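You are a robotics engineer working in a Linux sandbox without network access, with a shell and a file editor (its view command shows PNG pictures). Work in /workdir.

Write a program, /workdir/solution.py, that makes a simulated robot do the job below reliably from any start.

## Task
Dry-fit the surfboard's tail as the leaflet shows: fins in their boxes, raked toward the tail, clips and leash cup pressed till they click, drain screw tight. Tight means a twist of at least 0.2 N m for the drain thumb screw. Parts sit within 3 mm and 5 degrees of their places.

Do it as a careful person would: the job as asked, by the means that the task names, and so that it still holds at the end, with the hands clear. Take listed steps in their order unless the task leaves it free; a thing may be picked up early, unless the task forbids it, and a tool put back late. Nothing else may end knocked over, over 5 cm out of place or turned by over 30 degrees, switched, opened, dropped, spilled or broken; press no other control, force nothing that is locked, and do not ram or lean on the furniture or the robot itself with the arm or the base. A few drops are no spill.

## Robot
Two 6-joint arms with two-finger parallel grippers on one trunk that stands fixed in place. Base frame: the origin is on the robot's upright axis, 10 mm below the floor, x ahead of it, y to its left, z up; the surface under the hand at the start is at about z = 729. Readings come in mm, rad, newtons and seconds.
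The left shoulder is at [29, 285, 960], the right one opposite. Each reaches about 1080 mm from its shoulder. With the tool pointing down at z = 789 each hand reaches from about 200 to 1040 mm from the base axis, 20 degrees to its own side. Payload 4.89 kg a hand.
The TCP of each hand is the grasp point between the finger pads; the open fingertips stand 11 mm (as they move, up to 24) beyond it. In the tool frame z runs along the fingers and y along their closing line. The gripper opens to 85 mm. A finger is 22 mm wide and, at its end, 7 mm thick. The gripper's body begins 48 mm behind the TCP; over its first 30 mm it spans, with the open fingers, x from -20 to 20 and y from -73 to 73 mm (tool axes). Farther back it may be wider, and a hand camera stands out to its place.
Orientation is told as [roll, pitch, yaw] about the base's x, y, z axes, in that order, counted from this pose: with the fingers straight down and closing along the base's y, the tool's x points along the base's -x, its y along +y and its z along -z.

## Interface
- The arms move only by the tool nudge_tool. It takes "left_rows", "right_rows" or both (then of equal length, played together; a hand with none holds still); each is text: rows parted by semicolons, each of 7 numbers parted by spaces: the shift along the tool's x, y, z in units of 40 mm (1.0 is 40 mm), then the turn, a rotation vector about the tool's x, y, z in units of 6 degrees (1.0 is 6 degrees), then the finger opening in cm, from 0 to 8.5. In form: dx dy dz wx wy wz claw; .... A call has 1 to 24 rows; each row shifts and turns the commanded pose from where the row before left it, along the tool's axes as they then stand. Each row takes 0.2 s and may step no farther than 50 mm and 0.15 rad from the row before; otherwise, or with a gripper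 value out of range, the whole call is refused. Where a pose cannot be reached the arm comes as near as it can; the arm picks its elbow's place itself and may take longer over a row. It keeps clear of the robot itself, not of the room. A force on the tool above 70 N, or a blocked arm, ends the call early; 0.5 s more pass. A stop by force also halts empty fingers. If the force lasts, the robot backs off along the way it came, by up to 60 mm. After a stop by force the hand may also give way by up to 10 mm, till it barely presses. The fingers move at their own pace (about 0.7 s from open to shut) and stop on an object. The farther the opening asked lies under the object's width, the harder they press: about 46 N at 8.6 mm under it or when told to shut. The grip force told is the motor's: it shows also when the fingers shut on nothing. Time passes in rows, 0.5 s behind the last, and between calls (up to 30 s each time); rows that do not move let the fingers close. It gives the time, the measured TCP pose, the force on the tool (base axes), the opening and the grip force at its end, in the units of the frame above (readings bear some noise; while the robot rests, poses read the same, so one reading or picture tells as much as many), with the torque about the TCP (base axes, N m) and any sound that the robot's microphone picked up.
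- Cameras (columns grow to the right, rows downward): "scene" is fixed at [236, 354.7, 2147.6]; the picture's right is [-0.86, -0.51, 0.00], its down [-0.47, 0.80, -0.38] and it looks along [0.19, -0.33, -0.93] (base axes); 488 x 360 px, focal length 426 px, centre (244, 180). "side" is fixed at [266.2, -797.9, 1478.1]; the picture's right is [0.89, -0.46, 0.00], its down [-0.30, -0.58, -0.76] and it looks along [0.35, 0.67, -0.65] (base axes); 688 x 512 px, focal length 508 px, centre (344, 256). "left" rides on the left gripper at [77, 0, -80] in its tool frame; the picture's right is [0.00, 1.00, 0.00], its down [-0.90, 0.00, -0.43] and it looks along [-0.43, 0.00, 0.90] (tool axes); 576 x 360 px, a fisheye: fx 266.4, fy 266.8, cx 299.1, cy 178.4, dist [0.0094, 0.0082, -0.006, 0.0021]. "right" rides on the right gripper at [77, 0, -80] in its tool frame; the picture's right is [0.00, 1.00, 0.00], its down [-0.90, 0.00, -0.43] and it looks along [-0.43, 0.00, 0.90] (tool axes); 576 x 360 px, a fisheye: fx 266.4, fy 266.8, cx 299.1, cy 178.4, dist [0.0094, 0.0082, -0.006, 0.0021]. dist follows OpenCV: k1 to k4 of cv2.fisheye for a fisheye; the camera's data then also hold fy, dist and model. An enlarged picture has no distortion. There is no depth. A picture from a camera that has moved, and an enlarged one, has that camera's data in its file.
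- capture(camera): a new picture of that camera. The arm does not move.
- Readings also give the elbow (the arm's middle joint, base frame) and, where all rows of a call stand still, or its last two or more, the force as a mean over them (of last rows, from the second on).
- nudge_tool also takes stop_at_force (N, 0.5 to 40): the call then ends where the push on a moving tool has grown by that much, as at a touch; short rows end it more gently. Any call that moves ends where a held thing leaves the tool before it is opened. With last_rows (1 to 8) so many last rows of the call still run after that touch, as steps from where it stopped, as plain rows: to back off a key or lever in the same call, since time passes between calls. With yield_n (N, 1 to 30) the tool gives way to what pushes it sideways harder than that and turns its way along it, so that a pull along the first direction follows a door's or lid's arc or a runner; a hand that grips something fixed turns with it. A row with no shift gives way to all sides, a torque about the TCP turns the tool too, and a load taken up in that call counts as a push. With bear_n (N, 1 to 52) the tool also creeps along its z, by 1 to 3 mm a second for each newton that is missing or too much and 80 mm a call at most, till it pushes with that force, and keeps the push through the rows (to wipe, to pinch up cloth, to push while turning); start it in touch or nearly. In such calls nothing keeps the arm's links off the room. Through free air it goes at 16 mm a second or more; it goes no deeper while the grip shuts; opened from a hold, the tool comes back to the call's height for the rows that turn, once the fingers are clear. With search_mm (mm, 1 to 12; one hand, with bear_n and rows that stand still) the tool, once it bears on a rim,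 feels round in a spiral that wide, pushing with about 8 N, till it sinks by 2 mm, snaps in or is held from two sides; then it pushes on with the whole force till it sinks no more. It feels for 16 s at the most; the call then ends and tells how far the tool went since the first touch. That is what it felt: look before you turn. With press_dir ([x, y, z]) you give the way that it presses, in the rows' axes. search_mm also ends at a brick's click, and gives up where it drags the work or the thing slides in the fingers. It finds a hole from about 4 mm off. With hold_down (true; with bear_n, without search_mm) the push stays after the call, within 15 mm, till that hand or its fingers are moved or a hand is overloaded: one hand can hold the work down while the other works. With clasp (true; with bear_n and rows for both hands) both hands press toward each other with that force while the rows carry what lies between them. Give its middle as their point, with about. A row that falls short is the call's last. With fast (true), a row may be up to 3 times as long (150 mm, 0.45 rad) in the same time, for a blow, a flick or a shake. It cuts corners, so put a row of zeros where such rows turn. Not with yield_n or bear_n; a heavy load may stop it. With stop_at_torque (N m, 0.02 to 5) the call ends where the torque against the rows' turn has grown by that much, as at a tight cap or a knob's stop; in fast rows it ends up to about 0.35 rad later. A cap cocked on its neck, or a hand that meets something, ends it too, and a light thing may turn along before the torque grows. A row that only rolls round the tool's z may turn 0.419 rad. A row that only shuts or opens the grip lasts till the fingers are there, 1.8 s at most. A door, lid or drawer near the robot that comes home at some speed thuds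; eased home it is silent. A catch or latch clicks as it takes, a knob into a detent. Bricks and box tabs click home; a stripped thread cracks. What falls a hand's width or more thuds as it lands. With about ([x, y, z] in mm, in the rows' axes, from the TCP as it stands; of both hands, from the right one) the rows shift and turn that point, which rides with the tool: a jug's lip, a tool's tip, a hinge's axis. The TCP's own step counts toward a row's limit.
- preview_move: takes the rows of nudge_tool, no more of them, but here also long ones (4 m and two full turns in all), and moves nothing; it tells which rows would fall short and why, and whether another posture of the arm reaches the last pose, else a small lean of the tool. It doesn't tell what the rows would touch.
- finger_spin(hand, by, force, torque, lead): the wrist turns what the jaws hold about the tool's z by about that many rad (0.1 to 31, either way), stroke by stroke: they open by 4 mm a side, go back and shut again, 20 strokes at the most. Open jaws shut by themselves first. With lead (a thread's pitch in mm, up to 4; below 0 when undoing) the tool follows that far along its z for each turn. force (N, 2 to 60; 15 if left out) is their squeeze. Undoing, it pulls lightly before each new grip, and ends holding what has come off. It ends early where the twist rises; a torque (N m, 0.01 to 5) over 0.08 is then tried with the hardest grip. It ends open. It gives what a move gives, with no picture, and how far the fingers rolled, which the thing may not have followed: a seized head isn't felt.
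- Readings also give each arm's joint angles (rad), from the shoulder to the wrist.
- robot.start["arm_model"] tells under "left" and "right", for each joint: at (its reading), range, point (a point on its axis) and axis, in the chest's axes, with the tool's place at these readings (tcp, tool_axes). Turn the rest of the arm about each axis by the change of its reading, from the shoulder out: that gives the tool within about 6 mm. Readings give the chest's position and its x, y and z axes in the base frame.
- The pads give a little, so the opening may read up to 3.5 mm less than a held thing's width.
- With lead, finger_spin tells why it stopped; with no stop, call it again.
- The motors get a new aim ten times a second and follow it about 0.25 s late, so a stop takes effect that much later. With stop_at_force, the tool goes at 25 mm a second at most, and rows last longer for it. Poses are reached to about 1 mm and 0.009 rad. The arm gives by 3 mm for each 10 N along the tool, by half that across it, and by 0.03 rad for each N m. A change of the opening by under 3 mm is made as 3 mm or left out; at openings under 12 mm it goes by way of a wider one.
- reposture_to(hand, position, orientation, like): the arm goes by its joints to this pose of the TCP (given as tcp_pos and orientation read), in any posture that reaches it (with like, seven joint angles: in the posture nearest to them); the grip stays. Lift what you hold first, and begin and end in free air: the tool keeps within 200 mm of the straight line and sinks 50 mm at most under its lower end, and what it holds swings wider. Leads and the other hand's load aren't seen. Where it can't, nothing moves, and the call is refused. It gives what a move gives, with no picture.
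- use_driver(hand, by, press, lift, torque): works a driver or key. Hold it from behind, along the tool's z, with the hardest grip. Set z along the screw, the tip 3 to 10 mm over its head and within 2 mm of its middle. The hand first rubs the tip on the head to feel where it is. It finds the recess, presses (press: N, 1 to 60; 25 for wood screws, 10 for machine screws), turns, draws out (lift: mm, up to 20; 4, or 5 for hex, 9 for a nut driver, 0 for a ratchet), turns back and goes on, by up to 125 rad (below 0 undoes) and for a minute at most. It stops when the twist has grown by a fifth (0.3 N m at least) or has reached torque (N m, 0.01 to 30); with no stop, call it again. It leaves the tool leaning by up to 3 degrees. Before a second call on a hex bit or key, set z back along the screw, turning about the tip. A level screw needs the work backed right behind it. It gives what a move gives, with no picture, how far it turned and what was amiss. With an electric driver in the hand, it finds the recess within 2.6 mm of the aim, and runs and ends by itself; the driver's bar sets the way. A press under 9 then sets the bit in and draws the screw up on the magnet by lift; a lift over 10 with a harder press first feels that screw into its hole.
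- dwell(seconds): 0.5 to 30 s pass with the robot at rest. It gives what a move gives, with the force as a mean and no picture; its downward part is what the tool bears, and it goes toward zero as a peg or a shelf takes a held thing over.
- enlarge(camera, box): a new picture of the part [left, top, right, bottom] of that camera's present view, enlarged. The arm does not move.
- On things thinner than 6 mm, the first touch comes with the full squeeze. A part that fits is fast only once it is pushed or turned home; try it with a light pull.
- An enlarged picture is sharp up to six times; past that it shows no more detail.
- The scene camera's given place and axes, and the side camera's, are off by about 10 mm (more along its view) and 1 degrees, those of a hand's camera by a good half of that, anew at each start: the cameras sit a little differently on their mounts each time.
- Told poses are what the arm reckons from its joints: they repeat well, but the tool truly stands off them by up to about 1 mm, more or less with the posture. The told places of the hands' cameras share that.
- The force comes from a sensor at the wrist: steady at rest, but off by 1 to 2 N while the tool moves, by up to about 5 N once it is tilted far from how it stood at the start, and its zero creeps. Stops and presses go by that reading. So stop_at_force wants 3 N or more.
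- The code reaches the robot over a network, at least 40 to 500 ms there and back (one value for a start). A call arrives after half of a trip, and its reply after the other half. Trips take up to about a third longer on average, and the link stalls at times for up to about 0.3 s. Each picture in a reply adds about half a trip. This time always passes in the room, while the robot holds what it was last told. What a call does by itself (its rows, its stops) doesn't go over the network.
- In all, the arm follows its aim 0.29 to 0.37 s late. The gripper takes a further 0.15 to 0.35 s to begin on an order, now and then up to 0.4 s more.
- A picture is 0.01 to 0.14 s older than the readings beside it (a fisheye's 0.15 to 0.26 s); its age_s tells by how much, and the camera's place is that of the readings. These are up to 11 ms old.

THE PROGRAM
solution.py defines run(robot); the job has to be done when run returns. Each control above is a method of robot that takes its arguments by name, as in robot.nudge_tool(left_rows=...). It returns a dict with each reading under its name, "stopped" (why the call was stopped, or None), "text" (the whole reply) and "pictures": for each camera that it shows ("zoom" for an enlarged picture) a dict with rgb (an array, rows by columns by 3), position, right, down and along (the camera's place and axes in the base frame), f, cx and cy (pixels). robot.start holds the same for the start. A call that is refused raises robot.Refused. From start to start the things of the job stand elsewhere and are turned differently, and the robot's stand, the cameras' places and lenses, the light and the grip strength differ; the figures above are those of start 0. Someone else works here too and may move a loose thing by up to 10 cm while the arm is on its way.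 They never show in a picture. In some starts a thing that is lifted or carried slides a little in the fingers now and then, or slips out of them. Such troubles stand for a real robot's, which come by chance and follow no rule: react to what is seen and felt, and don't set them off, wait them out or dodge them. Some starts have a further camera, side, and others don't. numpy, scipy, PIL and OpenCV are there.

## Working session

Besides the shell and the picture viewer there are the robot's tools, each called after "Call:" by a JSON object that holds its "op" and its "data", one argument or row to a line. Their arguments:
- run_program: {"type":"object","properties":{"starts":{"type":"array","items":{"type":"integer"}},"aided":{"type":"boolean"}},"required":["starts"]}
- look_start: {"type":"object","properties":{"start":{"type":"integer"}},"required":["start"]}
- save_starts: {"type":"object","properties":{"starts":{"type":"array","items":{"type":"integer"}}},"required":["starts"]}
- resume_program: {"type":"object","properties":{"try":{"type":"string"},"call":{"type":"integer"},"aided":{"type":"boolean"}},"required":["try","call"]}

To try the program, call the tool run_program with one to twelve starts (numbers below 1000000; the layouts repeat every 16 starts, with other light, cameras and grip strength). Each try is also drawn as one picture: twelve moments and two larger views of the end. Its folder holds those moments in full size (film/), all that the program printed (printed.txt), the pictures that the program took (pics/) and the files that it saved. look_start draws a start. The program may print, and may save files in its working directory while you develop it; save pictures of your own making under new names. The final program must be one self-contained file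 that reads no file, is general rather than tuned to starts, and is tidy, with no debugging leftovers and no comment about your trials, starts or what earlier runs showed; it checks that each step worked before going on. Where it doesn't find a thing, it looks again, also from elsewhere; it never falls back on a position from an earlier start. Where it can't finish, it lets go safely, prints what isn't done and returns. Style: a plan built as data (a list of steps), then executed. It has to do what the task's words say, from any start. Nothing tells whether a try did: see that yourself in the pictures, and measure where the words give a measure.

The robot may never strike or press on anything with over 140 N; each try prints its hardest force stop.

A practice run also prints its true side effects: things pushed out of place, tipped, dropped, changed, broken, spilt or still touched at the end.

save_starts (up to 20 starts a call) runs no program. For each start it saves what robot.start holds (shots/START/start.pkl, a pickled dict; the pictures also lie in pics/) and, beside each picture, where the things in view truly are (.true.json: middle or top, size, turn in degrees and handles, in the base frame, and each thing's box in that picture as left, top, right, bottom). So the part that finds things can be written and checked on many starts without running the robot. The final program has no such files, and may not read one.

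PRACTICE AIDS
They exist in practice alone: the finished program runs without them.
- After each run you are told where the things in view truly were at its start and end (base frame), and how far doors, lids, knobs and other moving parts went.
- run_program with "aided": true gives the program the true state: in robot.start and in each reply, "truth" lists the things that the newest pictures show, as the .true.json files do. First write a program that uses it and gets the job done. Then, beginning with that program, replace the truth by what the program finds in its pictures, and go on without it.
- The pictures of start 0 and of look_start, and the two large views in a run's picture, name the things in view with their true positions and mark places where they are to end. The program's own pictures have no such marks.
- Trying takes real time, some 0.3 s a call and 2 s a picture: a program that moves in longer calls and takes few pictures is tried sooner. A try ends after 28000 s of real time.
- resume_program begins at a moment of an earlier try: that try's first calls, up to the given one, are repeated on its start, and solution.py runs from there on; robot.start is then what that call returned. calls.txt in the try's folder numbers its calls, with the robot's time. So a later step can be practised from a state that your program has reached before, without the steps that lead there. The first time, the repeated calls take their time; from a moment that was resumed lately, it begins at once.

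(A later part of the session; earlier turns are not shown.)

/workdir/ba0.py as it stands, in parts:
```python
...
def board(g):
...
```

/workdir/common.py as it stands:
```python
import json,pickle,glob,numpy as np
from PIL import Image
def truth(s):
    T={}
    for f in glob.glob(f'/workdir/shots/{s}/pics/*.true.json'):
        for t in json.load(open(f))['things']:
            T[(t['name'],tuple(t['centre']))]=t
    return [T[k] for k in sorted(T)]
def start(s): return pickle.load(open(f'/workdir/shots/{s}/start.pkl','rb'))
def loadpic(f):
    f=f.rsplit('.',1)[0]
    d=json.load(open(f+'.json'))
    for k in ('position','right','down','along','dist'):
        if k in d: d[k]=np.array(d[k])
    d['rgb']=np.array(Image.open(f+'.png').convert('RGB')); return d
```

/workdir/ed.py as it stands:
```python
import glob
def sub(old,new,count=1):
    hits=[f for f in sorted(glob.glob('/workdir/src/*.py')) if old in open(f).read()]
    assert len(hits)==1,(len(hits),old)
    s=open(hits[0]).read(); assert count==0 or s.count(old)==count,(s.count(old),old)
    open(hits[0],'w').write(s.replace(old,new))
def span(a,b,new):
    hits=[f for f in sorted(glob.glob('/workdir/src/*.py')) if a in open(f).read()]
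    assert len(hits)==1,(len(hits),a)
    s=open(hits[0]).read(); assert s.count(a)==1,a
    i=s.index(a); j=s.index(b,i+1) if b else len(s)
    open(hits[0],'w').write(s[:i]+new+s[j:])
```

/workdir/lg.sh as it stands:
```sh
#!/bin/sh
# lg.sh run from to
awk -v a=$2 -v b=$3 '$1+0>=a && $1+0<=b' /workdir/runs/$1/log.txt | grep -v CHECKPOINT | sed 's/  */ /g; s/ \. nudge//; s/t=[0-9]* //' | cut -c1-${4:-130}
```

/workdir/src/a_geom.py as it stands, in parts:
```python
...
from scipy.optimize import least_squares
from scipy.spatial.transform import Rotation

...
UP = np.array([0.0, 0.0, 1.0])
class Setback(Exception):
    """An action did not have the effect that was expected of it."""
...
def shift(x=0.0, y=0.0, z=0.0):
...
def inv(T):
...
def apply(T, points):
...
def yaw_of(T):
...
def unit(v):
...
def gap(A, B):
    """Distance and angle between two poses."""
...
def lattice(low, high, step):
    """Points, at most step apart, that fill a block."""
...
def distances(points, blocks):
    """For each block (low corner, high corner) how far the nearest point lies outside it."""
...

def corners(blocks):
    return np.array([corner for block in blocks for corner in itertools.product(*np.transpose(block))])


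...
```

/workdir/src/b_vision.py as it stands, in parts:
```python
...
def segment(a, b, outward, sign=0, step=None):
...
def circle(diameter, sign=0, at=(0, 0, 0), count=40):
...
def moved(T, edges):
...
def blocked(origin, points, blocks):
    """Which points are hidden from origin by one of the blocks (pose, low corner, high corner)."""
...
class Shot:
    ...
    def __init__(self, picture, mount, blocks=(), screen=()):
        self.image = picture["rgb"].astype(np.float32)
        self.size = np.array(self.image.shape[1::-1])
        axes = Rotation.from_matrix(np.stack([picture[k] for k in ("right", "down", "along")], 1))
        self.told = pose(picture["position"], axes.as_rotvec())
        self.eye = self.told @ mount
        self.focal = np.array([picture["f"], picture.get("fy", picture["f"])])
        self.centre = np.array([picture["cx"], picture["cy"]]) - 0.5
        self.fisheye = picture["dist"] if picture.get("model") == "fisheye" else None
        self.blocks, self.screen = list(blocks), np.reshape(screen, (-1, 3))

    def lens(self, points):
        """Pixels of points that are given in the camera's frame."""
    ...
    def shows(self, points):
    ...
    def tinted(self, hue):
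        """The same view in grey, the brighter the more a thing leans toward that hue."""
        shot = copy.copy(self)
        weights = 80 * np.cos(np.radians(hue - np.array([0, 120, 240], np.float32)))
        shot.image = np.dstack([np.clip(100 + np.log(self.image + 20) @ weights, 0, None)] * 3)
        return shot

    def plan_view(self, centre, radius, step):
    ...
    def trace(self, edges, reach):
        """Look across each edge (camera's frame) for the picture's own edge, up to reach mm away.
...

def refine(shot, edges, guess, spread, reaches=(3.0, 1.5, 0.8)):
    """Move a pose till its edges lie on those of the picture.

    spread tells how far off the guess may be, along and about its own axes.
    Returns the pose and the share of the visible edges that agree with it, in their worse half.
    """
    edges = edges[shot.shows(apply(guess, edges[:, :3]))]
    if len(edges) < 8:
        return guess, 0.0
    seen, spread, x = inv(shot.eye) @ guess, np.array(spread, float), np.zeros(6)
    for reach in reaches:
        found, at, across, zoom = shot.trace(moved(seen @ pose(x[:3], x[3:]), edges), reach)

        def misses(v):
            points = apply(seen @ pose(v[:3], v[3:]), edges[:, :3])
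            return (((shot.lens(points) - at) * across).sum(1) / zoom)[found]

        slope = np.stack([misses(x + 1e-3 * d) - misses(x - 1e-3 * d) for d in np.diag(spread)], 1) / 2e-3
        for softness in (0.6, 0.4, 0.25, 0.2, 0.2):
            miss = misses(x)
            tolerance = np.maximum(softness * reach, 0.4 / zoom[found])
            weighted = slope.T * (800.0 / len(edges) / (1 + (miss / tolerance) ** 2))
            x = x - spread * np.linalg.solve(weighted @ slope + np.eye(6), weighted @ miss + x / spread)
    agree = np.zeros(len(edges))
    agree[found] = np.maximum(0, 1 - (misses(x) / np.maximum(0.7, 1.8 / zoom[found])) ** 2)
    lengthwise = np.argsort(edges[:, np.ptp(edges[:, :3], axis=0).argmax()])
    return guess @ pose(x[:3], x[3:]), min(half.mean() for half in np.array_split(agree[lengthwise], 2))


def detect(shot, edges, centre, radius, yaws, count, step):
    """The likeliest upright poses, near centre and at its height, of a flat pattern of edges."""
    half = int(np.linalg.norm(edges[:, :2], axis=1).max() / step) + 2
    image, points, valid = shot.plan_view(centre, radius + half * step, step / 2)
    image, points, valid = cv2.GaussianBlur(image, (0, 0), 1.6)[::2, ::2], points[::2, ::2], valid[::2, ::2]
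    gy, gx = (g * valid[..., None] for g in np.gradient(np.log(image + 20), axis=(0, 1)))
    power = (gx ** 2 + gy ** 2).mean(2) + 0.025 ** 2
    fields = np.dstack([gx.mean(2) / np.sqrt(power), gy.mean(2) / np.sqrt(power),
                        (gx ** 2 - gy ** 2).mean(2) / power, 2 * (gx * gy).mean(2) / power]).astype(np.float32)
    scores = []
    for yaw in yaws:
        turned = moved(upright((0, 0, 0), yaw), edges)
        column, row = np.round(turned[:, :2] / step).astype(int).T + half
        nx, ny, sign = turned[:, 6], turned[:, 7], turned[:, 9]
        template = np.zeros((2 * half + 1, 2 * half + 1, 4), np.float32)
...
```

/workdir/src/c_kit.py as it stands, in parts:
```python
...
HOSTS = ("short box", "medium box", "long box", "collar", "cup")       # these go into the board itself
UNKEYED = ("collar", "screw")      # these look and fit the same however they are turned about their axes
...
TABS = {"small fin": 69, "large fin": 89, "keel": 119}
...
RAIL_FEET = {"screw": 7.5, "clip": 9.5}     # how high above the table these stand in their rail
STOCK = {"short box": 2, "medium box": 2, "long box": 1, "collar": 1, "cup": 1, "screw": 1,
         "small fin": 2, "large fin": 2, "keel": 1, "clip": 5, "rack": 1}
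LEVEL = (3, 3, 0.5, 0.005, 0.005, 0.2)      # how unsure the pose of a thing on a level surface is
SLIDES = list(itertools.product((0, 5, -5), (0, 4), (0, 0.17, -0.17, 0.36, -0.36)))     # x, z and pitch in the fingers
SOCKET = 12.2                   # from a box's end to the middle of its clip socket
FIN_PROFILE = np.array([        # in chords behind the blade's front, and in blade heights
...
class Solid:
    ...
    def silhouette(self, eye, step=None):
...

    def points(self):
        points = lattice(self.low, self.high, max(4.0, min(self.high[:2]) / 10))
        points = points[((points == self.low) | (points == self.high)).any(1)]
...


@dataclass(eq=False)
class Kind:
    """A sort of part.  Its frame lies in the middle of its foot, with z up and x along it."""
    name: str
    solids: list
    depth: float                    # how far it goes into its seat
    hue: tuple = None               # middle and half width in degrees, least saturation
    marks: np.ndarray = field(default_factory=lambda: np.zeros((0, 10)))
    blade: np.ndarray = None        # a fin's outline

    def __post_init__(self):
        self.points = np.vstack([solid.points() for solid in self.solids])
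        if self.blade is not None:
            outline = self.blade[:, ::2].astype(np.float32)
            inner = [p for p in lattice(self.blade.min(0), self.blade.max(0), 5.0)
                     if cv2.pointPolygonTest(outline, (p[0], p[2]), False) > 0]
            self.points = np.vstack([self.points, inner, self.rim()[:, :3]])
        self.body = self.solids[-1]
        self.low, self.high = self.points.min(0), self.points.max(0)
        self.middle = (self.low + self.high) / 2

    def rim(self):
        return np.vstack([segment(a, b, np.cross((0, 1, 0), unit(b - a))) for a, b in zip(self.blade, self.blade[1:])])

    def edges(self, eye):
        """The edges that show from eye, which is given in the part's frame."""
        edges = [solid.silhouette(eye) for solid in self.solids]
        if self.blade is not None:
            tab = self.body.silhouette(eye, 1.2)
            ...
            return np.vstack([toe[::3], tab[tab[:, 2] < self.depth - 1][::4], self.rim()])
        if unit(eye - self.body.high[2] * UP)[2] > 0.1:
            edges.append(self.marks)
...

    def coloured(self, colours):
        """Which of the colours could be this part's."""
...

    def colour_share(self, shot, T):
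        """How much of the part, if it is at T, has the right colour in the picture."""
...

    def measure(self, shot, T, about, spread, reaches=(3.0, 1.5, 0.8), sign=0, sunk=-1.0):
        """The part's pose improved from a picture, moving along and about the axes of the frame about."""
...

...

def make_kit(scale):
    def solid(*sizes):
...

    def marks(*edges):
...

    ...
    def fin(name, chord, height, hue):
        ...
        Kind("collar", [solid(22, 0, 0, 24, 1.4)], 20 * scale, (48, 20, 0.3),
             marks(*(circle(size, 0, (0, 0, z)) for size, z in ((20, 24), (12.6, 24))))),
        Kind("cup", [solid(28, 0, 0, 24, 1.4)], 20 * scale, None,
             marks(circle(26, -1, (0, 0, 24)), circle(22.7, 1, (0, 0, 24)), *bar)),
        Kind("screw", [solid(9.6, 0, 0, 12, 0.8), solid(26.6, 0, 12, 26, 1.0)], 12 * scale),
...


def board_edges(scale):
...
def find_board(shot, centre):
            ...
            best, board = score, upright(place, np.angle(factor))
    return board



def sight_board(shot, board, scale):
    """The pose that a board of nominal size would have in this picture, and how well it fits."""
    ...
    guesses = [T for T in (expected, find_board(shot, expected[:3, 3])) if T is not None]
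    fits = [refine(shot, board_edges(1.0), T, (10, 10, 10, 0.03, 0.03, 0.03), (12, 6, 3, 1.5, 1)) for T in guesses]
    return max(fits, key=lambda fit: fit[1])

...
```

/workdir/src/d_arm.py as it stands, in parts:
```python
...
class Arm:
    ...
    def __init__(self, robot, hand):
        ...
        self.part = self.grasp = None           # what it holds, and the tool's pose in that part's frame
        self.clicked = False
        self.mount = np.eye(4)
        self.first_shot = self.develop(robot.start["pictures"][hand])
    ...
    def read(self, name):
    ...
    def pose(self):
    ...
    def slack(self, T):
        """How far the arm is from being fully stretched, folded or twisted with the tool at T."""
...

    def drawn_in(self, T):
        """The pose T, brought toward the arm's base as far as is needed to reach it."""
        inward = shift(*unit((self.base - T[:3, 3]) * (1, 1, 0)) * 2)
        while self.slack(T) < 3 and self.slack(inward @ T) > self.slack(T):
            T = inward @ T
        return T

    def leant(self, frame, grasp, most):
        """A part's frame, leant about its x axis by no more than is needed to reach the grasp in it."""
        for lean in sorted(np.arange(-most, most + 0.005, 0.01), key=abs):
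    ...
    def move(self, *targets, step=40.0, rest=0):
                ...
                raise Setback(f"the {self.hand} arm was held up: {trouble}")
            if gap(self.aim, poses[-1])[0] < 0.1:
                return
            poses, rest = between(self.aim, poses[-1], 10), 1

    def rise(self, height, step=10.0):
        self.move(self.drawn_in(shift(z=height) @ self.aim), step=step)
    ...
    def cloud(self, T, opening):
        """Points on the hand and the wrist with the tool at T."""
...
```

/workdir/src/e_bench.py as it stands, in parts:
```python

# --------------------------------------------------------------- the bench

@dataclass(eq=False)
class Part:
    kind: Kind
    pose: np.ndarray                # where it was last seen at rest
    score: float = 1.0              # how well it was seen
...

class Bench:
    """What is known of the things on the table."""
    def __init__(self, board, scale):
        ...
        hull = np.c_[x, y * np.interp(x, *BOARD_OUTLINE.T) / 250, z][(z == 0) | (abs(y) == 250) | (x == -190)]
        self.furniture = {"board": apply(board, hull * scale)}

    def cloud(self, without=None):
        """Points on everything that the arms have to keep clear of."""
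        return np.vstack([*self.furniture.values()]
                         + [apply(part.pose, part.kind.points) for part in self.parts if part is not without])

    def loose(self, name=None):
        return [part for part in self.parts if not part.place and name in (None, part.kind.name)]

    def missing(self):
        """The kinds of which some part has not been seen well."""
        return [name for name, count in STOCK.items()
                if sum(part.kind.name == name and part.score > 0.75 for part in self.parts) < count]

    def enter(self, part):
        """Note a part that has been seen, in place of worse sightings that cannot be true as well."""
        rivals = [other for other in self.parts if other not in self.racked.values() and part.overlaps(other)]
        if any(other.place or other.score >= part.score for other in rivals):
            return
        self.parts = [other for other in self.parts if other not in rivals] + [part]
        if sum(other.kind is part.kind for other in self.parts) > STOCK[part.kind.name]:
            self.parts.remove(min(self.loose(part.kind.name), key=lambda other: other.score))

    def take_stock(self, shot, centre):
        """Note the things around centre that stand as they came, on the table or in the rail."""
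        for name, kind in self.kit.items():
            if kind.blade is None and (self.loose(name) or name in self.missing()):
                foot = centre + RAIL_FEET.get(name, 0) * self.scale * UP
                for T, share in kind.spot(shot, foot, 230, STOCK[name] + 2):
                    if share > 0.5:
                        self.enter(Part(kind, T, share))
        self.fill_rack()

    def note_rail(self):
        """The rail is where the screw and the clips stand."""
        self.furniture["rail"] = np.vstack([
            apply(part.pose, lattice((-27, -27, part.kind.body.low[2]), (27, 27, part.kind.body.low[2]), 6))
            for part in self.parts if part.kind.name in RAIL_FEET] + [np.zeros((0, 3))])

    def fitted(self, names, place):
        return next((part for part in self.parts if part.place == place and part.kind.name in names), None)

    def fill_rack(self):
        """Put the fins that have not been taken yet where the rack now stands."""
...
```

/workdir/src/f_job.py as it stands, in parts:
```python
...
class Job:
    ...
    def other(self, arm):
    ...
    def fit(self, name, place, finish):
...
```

```bash
cd /workdir && rm v/m.png; python3 show.py 026_start5 354 355 361 369 ; for s in 6 7 8; do awk '/STEP 6/,/STEP 7/' runs/026_start$s/log.txt | sed 's/  */ /g; s/ \. nudge//; s/t=[0-9]* //' | awk '!(/fit/ && seen[$1]++>0)' | grep -B1 -A1 "stop=10" | cut -c1-100; done;  ./lg.sh 025_start1 221 223; awk '/STEP 6/,/STEP 7/' runs/020_start0/log.txt | sed 's/  */ /g; s/ \. nudge//; s/t=[0-9]* //' | grep -B1 -A1 "stop=10" | cut -c1-100
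```

```text
119 l [720.6 -17.8 839.3] F [0.7 0.5 0.5] w 27.5 
120 l stop=10 [720.2 -18. 824.7] F [0.3 0.4 0.6] w 27.5 
121 fit measure 0.55 [0.29 0.03 -1.11 | 1 -75 2]
217 l [702. 16.3 844.4] F [ 0. -0.4 -0.2] w 29.6 
218 l stop=10 [702.4 16.6 833.7] F [-2. 0.6 8.8] w 29.6 
219 fit measure 0.69 [2.61 0.07 -0.59 | 1 -138 2]
229 l [683.7 87.2 827.2] F [ 0.5 0. -0.2] w 26.6 
230 l stop=10 [684.2 87. 812.2] F [ 0.6 -0.8 0.9] w 26.6 
231 fit measure 0.51 [-0.17 -0.04 -1.52 | -0 -75 -4]
221 l [686.4 92. 828.6] F [-0.3 0.4 -0.5] w 27.2 
222 l stop=10 [686.8 91.9 815. ] F [ 0. 0. -0.5] w 27.2 
223 fit look_in_hand 0.71 [-0.77 0.21 -0.95 | -0 -68 5]
263 l [696.5 -40.1 854.2] F [ 0.2 0.3 -0.7] w 29.3 
264 l stop=10 [696.7 -40.1 850. ] F [-0.2 0.4 -0.3] w 29.3 TOUCH 
265 fit look_in_hand 0.46 [0.43 -0.02 0.07 | -1 -19 66]
--
274 l [696.7 -39.7 854.8] F [ 0.3 0.2 -0.9] w 29.3 
275 l stop=10 [696.8 -39.5 840.3] F [-0.2 0.2 -0.4] w 29.3 
276 fit look_in_hand 0.80 [0.41 0.05 -0.24 | 0 7 45]
```

View /workdir/v/m.png

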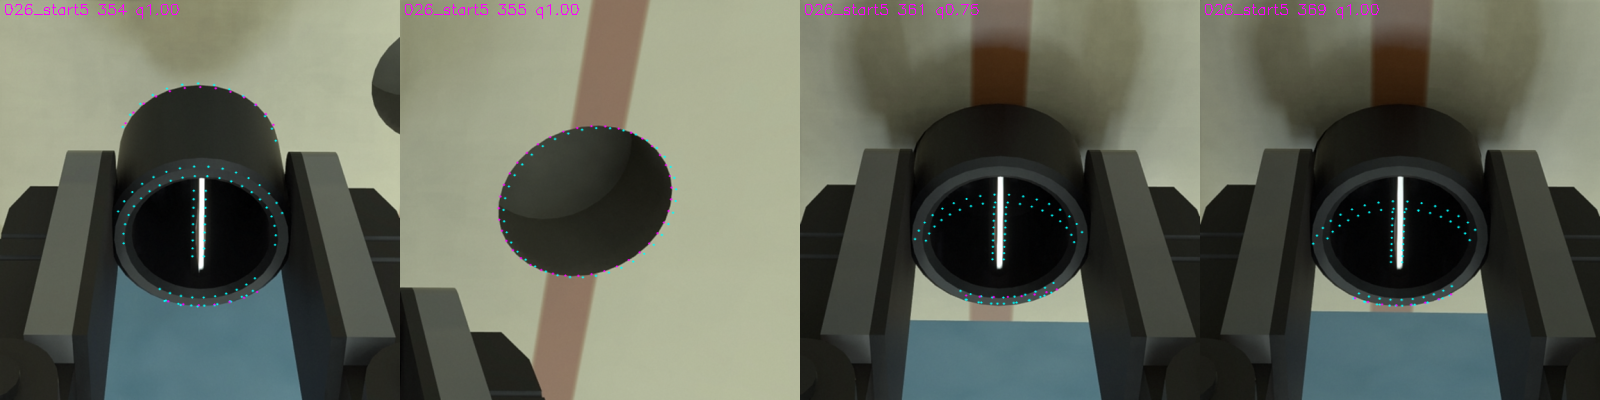

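```bash
cd /workdir && cp -r src bak/src_1010 && python3 - <<'EOF'
from ed import *
# ---- geometry
sub("def corners(blocks):",'''def padded(points, margin):
    """The corners of an upright block that holds the points with a margin."""
    return corners([(points.min(0) - margin, points.max(0) + margin)])


def corners(blocks):''')
# ---- vision
sub("        self.blocks, self.screen = list(blocks), np.reshape(screen, (-1, 3))\n",
    "        self.blocks, self.screen = list(blocks), np.reshape(screen, (-1, 3))\n        self.sign = 0           # what a part's outline looks like, as an edge's sign\n")
sub("""0, None)] * 3)
""","""0, None)] * 3)
        shot.sign = -1
""")
span("def refine(shot, edges","def detect(",'''def refine(views, guess, spread, reaches=(3.0, 1.5, 0.8)):
    """Move a pose till its edges lie on those of the pictures; each view is a shot with its edges.

    spread tells how far off the guess may be, along and about its own axes.
    Returns the pose and the share of the visible edges that agree with it, in their worse half.
    """
    views = [(shot, edges[shot.shows(apply(guess, edges[:, :3]))]) for shot, edges in views]
    views = [(shot, inv(shot.eye) @ guess, edges) for shot, edges in views if len(edges) >= 8]
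    if not views:
        return guess, 0.0
    points, spread, x = np.vstack([edges[:, :3] for *_, edges in views]), np.array(spread, float), np.zeros(6)
    for reach in reaches:
        traces = [shot.trace(moved(seen @ pose(x[:3], x[3:]), edges), reach) for shot, seen, edges in views]
        found, at, across, zoom = map(np.concatenate, zip(*traces))

        def misses(v):
            pixels = np.vstack([shot.lens(apply(seen @ pose(v[:3], v[3:]), edges[:, :3])) for shot, seen, edges in views])
            return (((pixels - at) * across).sum(1) / zoom)[found]

        slope = np.stack([misses(x + 1e-3 * d) - misses(x - 1e-3 * d) for d in np.diag(spread)], 1) / 2e-3
        for softness in (0.6, 0.4, 0.25, 0.2, 0.2):
            miss = misses(x)
            tolerance = np.maximum(softness * reach, 0.4 / zoom[found])
            weighted = slope.T * (800.0 / len(points) / (1 + (miss / tolerance) ** 2))
            x = x - spread * np.linalg.solve(weighted @ slope + np.eye(6), weighted @ miss + x / spread)
    agree = np.zeros(len(points))
    agree[found] = np.maximum(0, 1 - (misses(x) / np.maximum(0.7, 1.8 / zoom[found])) ** 2)
    lengthwise = np.argsort(points[:, np.ptp(points, axis=0).argmax()])
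    return guess @ pose(x[:3], x[3:]), min(half.mean() for half in np.array_split(agree[lengthwise], 2))


''')
# ---- kit
span("    def measure(self, shot, T","def make_kit",'''    def filtered(self, shot):
        """The view in which this part's outline stands out best."""
        return shot.tinted(self.hue[0]) if self.hue and not len(self.marks) else shot

    def resting(self, face):
        """The part's pose when it rests, turned by face, on the level plane with its middle over the origin."""
        T = pose(turn=face) @ shift(*-self.middle)
        return shift(z=-apply(T, self.points)[:, 2].min()) @ T

    def measure(self, shots, T, about, spread, reaches=(3.0, 1.5, 0.8), sunk=-1.0):
        """The part's pose improved from pictures, moving along and about the axes of the frame about."""
        views = []
        for shot in shots:
            edges = self.edges(apply(inv(T), shot.eye[:3, 3])) + np.r_[np.zeros(9), shot.sign]
            views.append((shot, moved(inv(about) @ T, edges[edges[:, 2] > sunk])))
        fitted, share = refine(views, about, spread, reaches)
        seen = fitted @ inv(about) @ T
        if self.name in UNKEYED:
            seen = seen @ pose(turn=-yaw_of(inv(T) @ seen) * UP)
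        if self.name == "rack":     # the fins hide much of its outline, but not the ends of its slots
            share = refine([(shot, self.marks) for shot in shots], seen, spread, (2, 1))[1]
        return seen, share

    def slid(self, shot, T, pads, swivel=0.01):
        """The pose and score of the part between the pads, where it may have slid from T."""
        size, view, best = 1 if self.blade is None else 3, self.filtered(shot), (T, 0.0)
        spread = (3, 0.5 + 30 * swivel, 3, swivel / 2, 0.1, swivel)
        for x, z, pitch in itertools.product((0, 5, -5), (0, 5, -5), (0, 0.17, -0.17, 0.36, -0.36)):
            start = pads @ pose((size * x, 0, size * z), (0, pitch, 0)) @ inv(pads) @ T
            rough, _ = self.measure([view], start, pads, spread, (4 * size, 2 * size, size))
            seen, share = self.measure([view], rough, pads, spread, (size, 0.8, 0.5))
            best = max(best, (seen, share - 0.2 * gap(T, seen)[1]), key=lambda fit: fit[1])
            if best[1] > 0.9:
                break
        return best

    def spot(self, shot, centre, radius, count=1, face=(0, 0, 0)):
        """Poses and scores of such parts that rest, turned by face, on the level surface through centre."""
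        rest, view = self.resting(face), self.filtered(shot)
        pattern = moved(rest, self.edges(apply(inv(rest), 400 * UP))) + np.r_[np.zeros(9), view.sign]
        height, size = pattern[:, 2].mean(), np.linalg.norm(pattern[:, :2], axis=1).max()
        step, lopsided = max(1.25, size / 50), self.blade is not None or len(self.solids) > 1 and np.any(face)
        yaws = np.arange(0, np.pi * (1 + lopsided), 3 * step / size)
        places = detect(view, pattern, centre + height * UP, radius, yaws, count, step)
        if np.any(face) and not lopsided or self.name == "rack":
            places += [place @ pose(turn=np.pi * UP) for place in places]
        found = []
        for place in places:
            T, share = self.measure([view], place @ shift(z=-height) @ rest, place, LEVEL, (2.4 * step, 1.2 * step, 1))
            if self.colour_share(shot, T) > 0.4:
                found.append((T, share * shot.shows(apply(T, self.points[::7])).mean()))
        return found

    def triangulate(self, shots, guesses):
        """The pose and score of a part that may lie on or lean against anything; the guesses are from the first shot."""
        views, best = [self.filtered(shot) for shot in shots], (None, 0.0)
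        size = np.clip(self.high[0] / 5, 5, 12)
        for rises, leans in (((0,), (0,)), ((10, 22, 40), (0, 0.3, -0.3, 0.3j, -0.3j)),
                             ((25, 45), 0.65 * np.exp(0.25j * np.pi * np.arange(8)))):
            for T, rise, lean in itertools.product(guesses, rises, leans):
                middle = apply(T, self.middle)
                about = shift(*middle + rise * unit(shots[0].eye[:3, 3] - middle))
                T = about @ pose(turn=(lean.real, lean.imag, 0)) @ shift(*-middle) @ T
                for reaches in ((size, size, size / 2), (size / 3, 1.2, 0.8)):
                    T, share = self.measure(views, T, about, (10, 10, 10, 0.2, 0.2, 0.2), reaches)
                marked = len(self.marks) and any(unit(apply(inv(T), view.eye[:3, 3]))[2] > 0.25 for view in views)
                best = max(best, (T, share + 0.1 * marked), key=lambda fit: fit[1])
            if best[1] > 0.85:
                break
        return best


''')
sub("SLIDES = list(itertools.product((0, 5, -5), (0, 4), (0, 0.17, -0.17, 0.36, -0.36)))     # x, z and pitch in the fingers\n",
    "FACES = np.pi / 2 * np.array([  # the ways to rest, in the order of the turns that it takes to get upright\n    (0, 0, 0), (0, 1, 0), (0, -1, 0), (1, 0, 0), (-1, 0, 0), (2, 0, 0)])\n")
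sub("marks(circle(26, -1, (0, 0, 24)), circle(22.7, 1, (0, 0, 24)), *bar)),","marks(circle(22.7, 1, (0, 0, 24)), *bar)),")
sub("marks(*(circle(size, 0, (0, 0, z)) for size, z in ((20, 24), (12.6, 24))))","marks(circle(20, 0, (0, 0, 24)), circle(12.6, 0, (0, 0, 24)))")
sub("fits = [refine(shot, board_edges(1.0), T,","fits = [refine([(shot, board_edges(1.0))], T,")
sub("    return board\n\n\n\ndef","    return board\n\n\ndef")
sub("""        self.middle = (self.low + self.high) / 2
""","""        self.middle = (self.low + self.high) / 2
        self.faces = FACES[3:5] if self.blade is not None else FACES[[0, 1, 2, 5]] if self.body.round else FACES
""")
sub("""        edges = [solid.silhouette(eye) for solid in self.solids]
        if self.blade""","""        if self.blade""")
span("        if unit(eye - self.body.high[2] * UP)[2] > 0.1:","    def coloured",'''        edges = [solid.silhouette(eye, 1.5 if self.name == "clip" else None) for solid in self.solids]
        if len(self.solids) > 1:        # shank and head: keep the outline that they have together
            edges = [own[~other.covers(eye, own[:, :3])] for own, other in zip(edges, self.solids[::-1])]
        if unit(eye - self.body.high[2] * UP)[2] > 0.1:
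            edges.append(self.marks)
        return np.vstack(edges)

''')
sub("    def points(self):\n",'''    def covers(self, eye, points):
        """Which of the points lie before or behind this solid, seen from eye."""
        size = np.array([0.92, 0.38, 1]) if self.round else 1
        blocks = [(pose(turn=turn * UP), self.low * size, self.high * size)
                  for turn in np.arange(4 if self.round else 1) * np.pi / 4]
        return blocked(eye, 2 * points - eye, blocks)

    def points(self):
''')
# ---- arm
sub("""        self.clicked = False
        self.mount""","""        self.doubts = 0                         # setbacks since it took hold of that part
        self.clicked = False
        self.mount""")
span("    def drawn_in(self","    def leant(",'''    def drawn_in(self, T):
        """The pose T, brought toward the arm's base, or away from it, as far as is needed to reach it."""
        for step in (2, -2):
            inward = shift(*unit((self.base - T[:3, 3]) * (1, 1, 0)) * step)
            while self.slack(T) < 3 and self.slack(inward @ T) > self.slack(T) + 0.5:
                T = inward @ T
        return T

''')
sub("""            if gap(self.aim, poses[-1])[0] < 0.1:
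                return
""","""            if gap(self.aim, poses[-1])[0] < 0.1:
                return
            if np.linalg.norm(self.read("contact_force")) > 9:
                raise Setback(f"the {self.hand} arm has met something")
""")
# ---- bench
span("@dataclass(eq=False)\nclass Part:","class Bench",'''@dataclass(eq=False)
class Part:
    kind: Kind
    pose: np.ndarray                # where it was last seen or let go
    score: float = 1.0              # how well it was seen; 0 when it has gone missing
    place: str = None               # where on the board it has been fitted
    fallen: bool = False            # whether it may lie on any of its faces

    @property
    def middle(self):
        return apply(self.pose, self.kind.middle)

    @property
    def points(self):
        return apply(self.pose, self.kind.points)

    def distance(self, points):
        return distances(apply(inv(self.pose), points), np.array([(self.kind.low, self.kind.high)]))[0]

    def write_off(self):
        self.score, self.place, self.fallen = 0, None, True


''')
span("    def cloud(self, without=None):","    def fitted(",'''    def cloud(self, without=None):
        """Points on everything that the arms have to keep clear of."""
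        return np.vstack([*self.furniture.values(),
                          *(part.points for part in self.parts if part.score and part is not without)])

    def screen(self, without=None):
        """Points on the tall things, which may hide others."""
        fins = [part for part in self.parts if part.kind.blade is not None and part.score and part is not without]
        return np.vstack([self.furniture["board"], *(fin.points[::2] for fin in fins)])

    def lookouts(self, focus):
        """Points on the table from which to look around, from focus outward."""
        points = [focus, *apply(self.board, LOOKOUTS * self.scale)]
        return [np.r_[point[:2], self.table] for point in sorted(points, key=lambda p: np.linalg.norm(p - focus))]

    def loose(self, name=None):
        return [part for part in self.parts if not part.place and name in (None, part.kind.name)]

    def missing(self):
        """The kinds of which some part has not been seen well."""
        return [name for name, count in STOCK.items()
                if sum(part.kind.name == name and part.score > WELL_SEEN for part in self.parts) < count]

    def take_stock(self, shot, centre):
        """Note the things around centre that stand as they came, on the table or in the rail."""
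        sightings = [part for part in self.loose() if part.kind.blade is None]
        self.parts = [part for part in self.parts if part not in sightings]
        for part in sightings:
            in_view = part.kind.name in HOSTS and shot.shows(part.points[::7]).all()
            if in_view and part.kind.measure([shot], part.pose, shift(*part.middle), LEVEL)[1] < 0.3:
                part.score = 0
        for kind in [self.kit[name] for name in self.missing() if name not in TABS]:
            foot = centre + RAIL_FEET.get(kind.name, 0) * self.scale * UP
            found = kind.spot(shot, foot, 230, STOCK[kind.name] + 2)
            sightings += [Part(kind, T, share) for T, share in found if share > 0.45]
        # The screw has nothing but its outline to go by, so the cup could pass for it.
        for part in sorted(sightings, key=lambda part: part.score * (-0.75 if part.kind.name == "screw" else -1)):
            rivals = [other for other in self.parts if other.kind.blade is None and other.score and part.score]
            if (sum(other.kind is part.kind for other in self.parts) < STOCK[part.kind.name]
                    and all(other.distance(np.vstack([part.points, part.middle])) > -2 for other in rivals)):
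                self.parts.append(part)
        self.fill_rack()

    def guesses(self, shot, centre, kind):
        """Where around centre a part of that kind may lie on any face, on the table or the board; the best first."""
        found = [Part(kind, T, share) for level in (self.table, self.board[2, 3]) for face in kind.faces
                 if min(face) >= 0 or kind.blade is not None
                 for T, share in kind.spot(shot, np.r_[centre[:2], level], 200, STOCK[kind.name] + 3, face)]
        found = [guess for guess in found if all(part.distance([guess.middle]) > 0 for part in self.parts if part.score)]
        return sorted(found, key=lambda guess: -guess.score)

    def note_rail(self):
        """The rail is where the screw and the clips stand."""
        tops = [apply(part.pose, lattice((-27, -27, 0), (27, 27, 0), 6) + part.kind.body.low[2] * UP)
                for part in self.loose() if part.kind.name in RAIL_FEET and part.score and not part.fallen]
        known = self.furniture.get("rail", np.zeros((1, 3)))
        if tops and max(np.linalg.norm(known - top.mean(0), axis=1).min() for top in tops) > 10:
            self.furniture["rail"] = np.vstack(tops)

    def note_table(self):
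        """The table reaches at least as far as the things on it, and the leaflet is propped up behind the boxes."""
        boxes = np.vstack([part.points for part in self.parts if part.kind.name in HOSTS])
        back = apply(inv(self.board), boxes)[:, 1].min() - 25
        x, _, z = lattice((-430, 0, 0), (-150, 0, 280), 15).T
        hull = cv2.convexHull(self.cloud()[:, :2].astype(np.float32))
        floor = shift(z=self.table - self.board[2, 3]) @ self.board
        self.furniture["leaflet"] = apply(floor, np.c_[x, back - 0.58 * z, z])
        self.spots = np.array([spot for spot in apply(floor, lattice((-560, back, 0), (-100, 260, 0), 16))
                               if cv2.pointPolygonTest(hull, spot[:2], True) > 35])

''')
sub('''        self.furniture = {"board": apply(board, hull * scale)}
''','''        self.furniture = {"board": apply(board, hull * scale)}
        self.spots = np.zeros((0, 3))           # places on the table where something could be set down
''')
sub("# --------------------------------------------------------------- the bench\n",'''# --------------------------------------------------------------- the bench

WELL_SEEN = 0.7
LOOKOUTS = lattice((-760, -150, 0), (160, 210, 0), 230)     # in the board's frame

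''')
sub("from scipy.spatial.transform","from scipy.spatial import cKDTree\nfrom scipy.spatial.transform")
EOF
cat > t_edge.py <<'EOF'
exec(open('/workdir/dev.py').read())
for n,k in make_kit(1.05).items():
    if k.blade is None: continue
    P=np.vstack([segment(a,b,(0,0,0),0,.5)[:,:3:2] for a,b in zip(k.blade,k.blade[1:])]); com=k.points[len(k.body.points()):].mean(0)[::2]
    for i in (12,13,14):
        c=k.blade[i,::2]; best=[]
        for a in np.arange(.3,1.2,.05):
            nn=np.array([np.cos(a),np.sin(a)]); t=np.array([-nn[1],nn[0]]); m=abs((P-c)@t)<11; best.append((np.ptp(P[m]@nn),a,(c-com)@t))
        print(n,i,np.array(min(best)))
EOF
python3 t_edge.py
```

```text
small fin 12 [29.84  1.1  52.17]
small fin 13 [39.56  0.95 34.73]
small fin 14 [50.7   0.8  16.97]
large fin 12 [34.91  1.05 62.95]
large fin 13 [46.51  0.95 41.99]
large fin 14 [59.43  0.75 19.57]
keel 12 [44.11  1.05 78.72]
keel 13 [58.31  0.9  52.21]
keel 14 [72.86  0.75 24.64]
```

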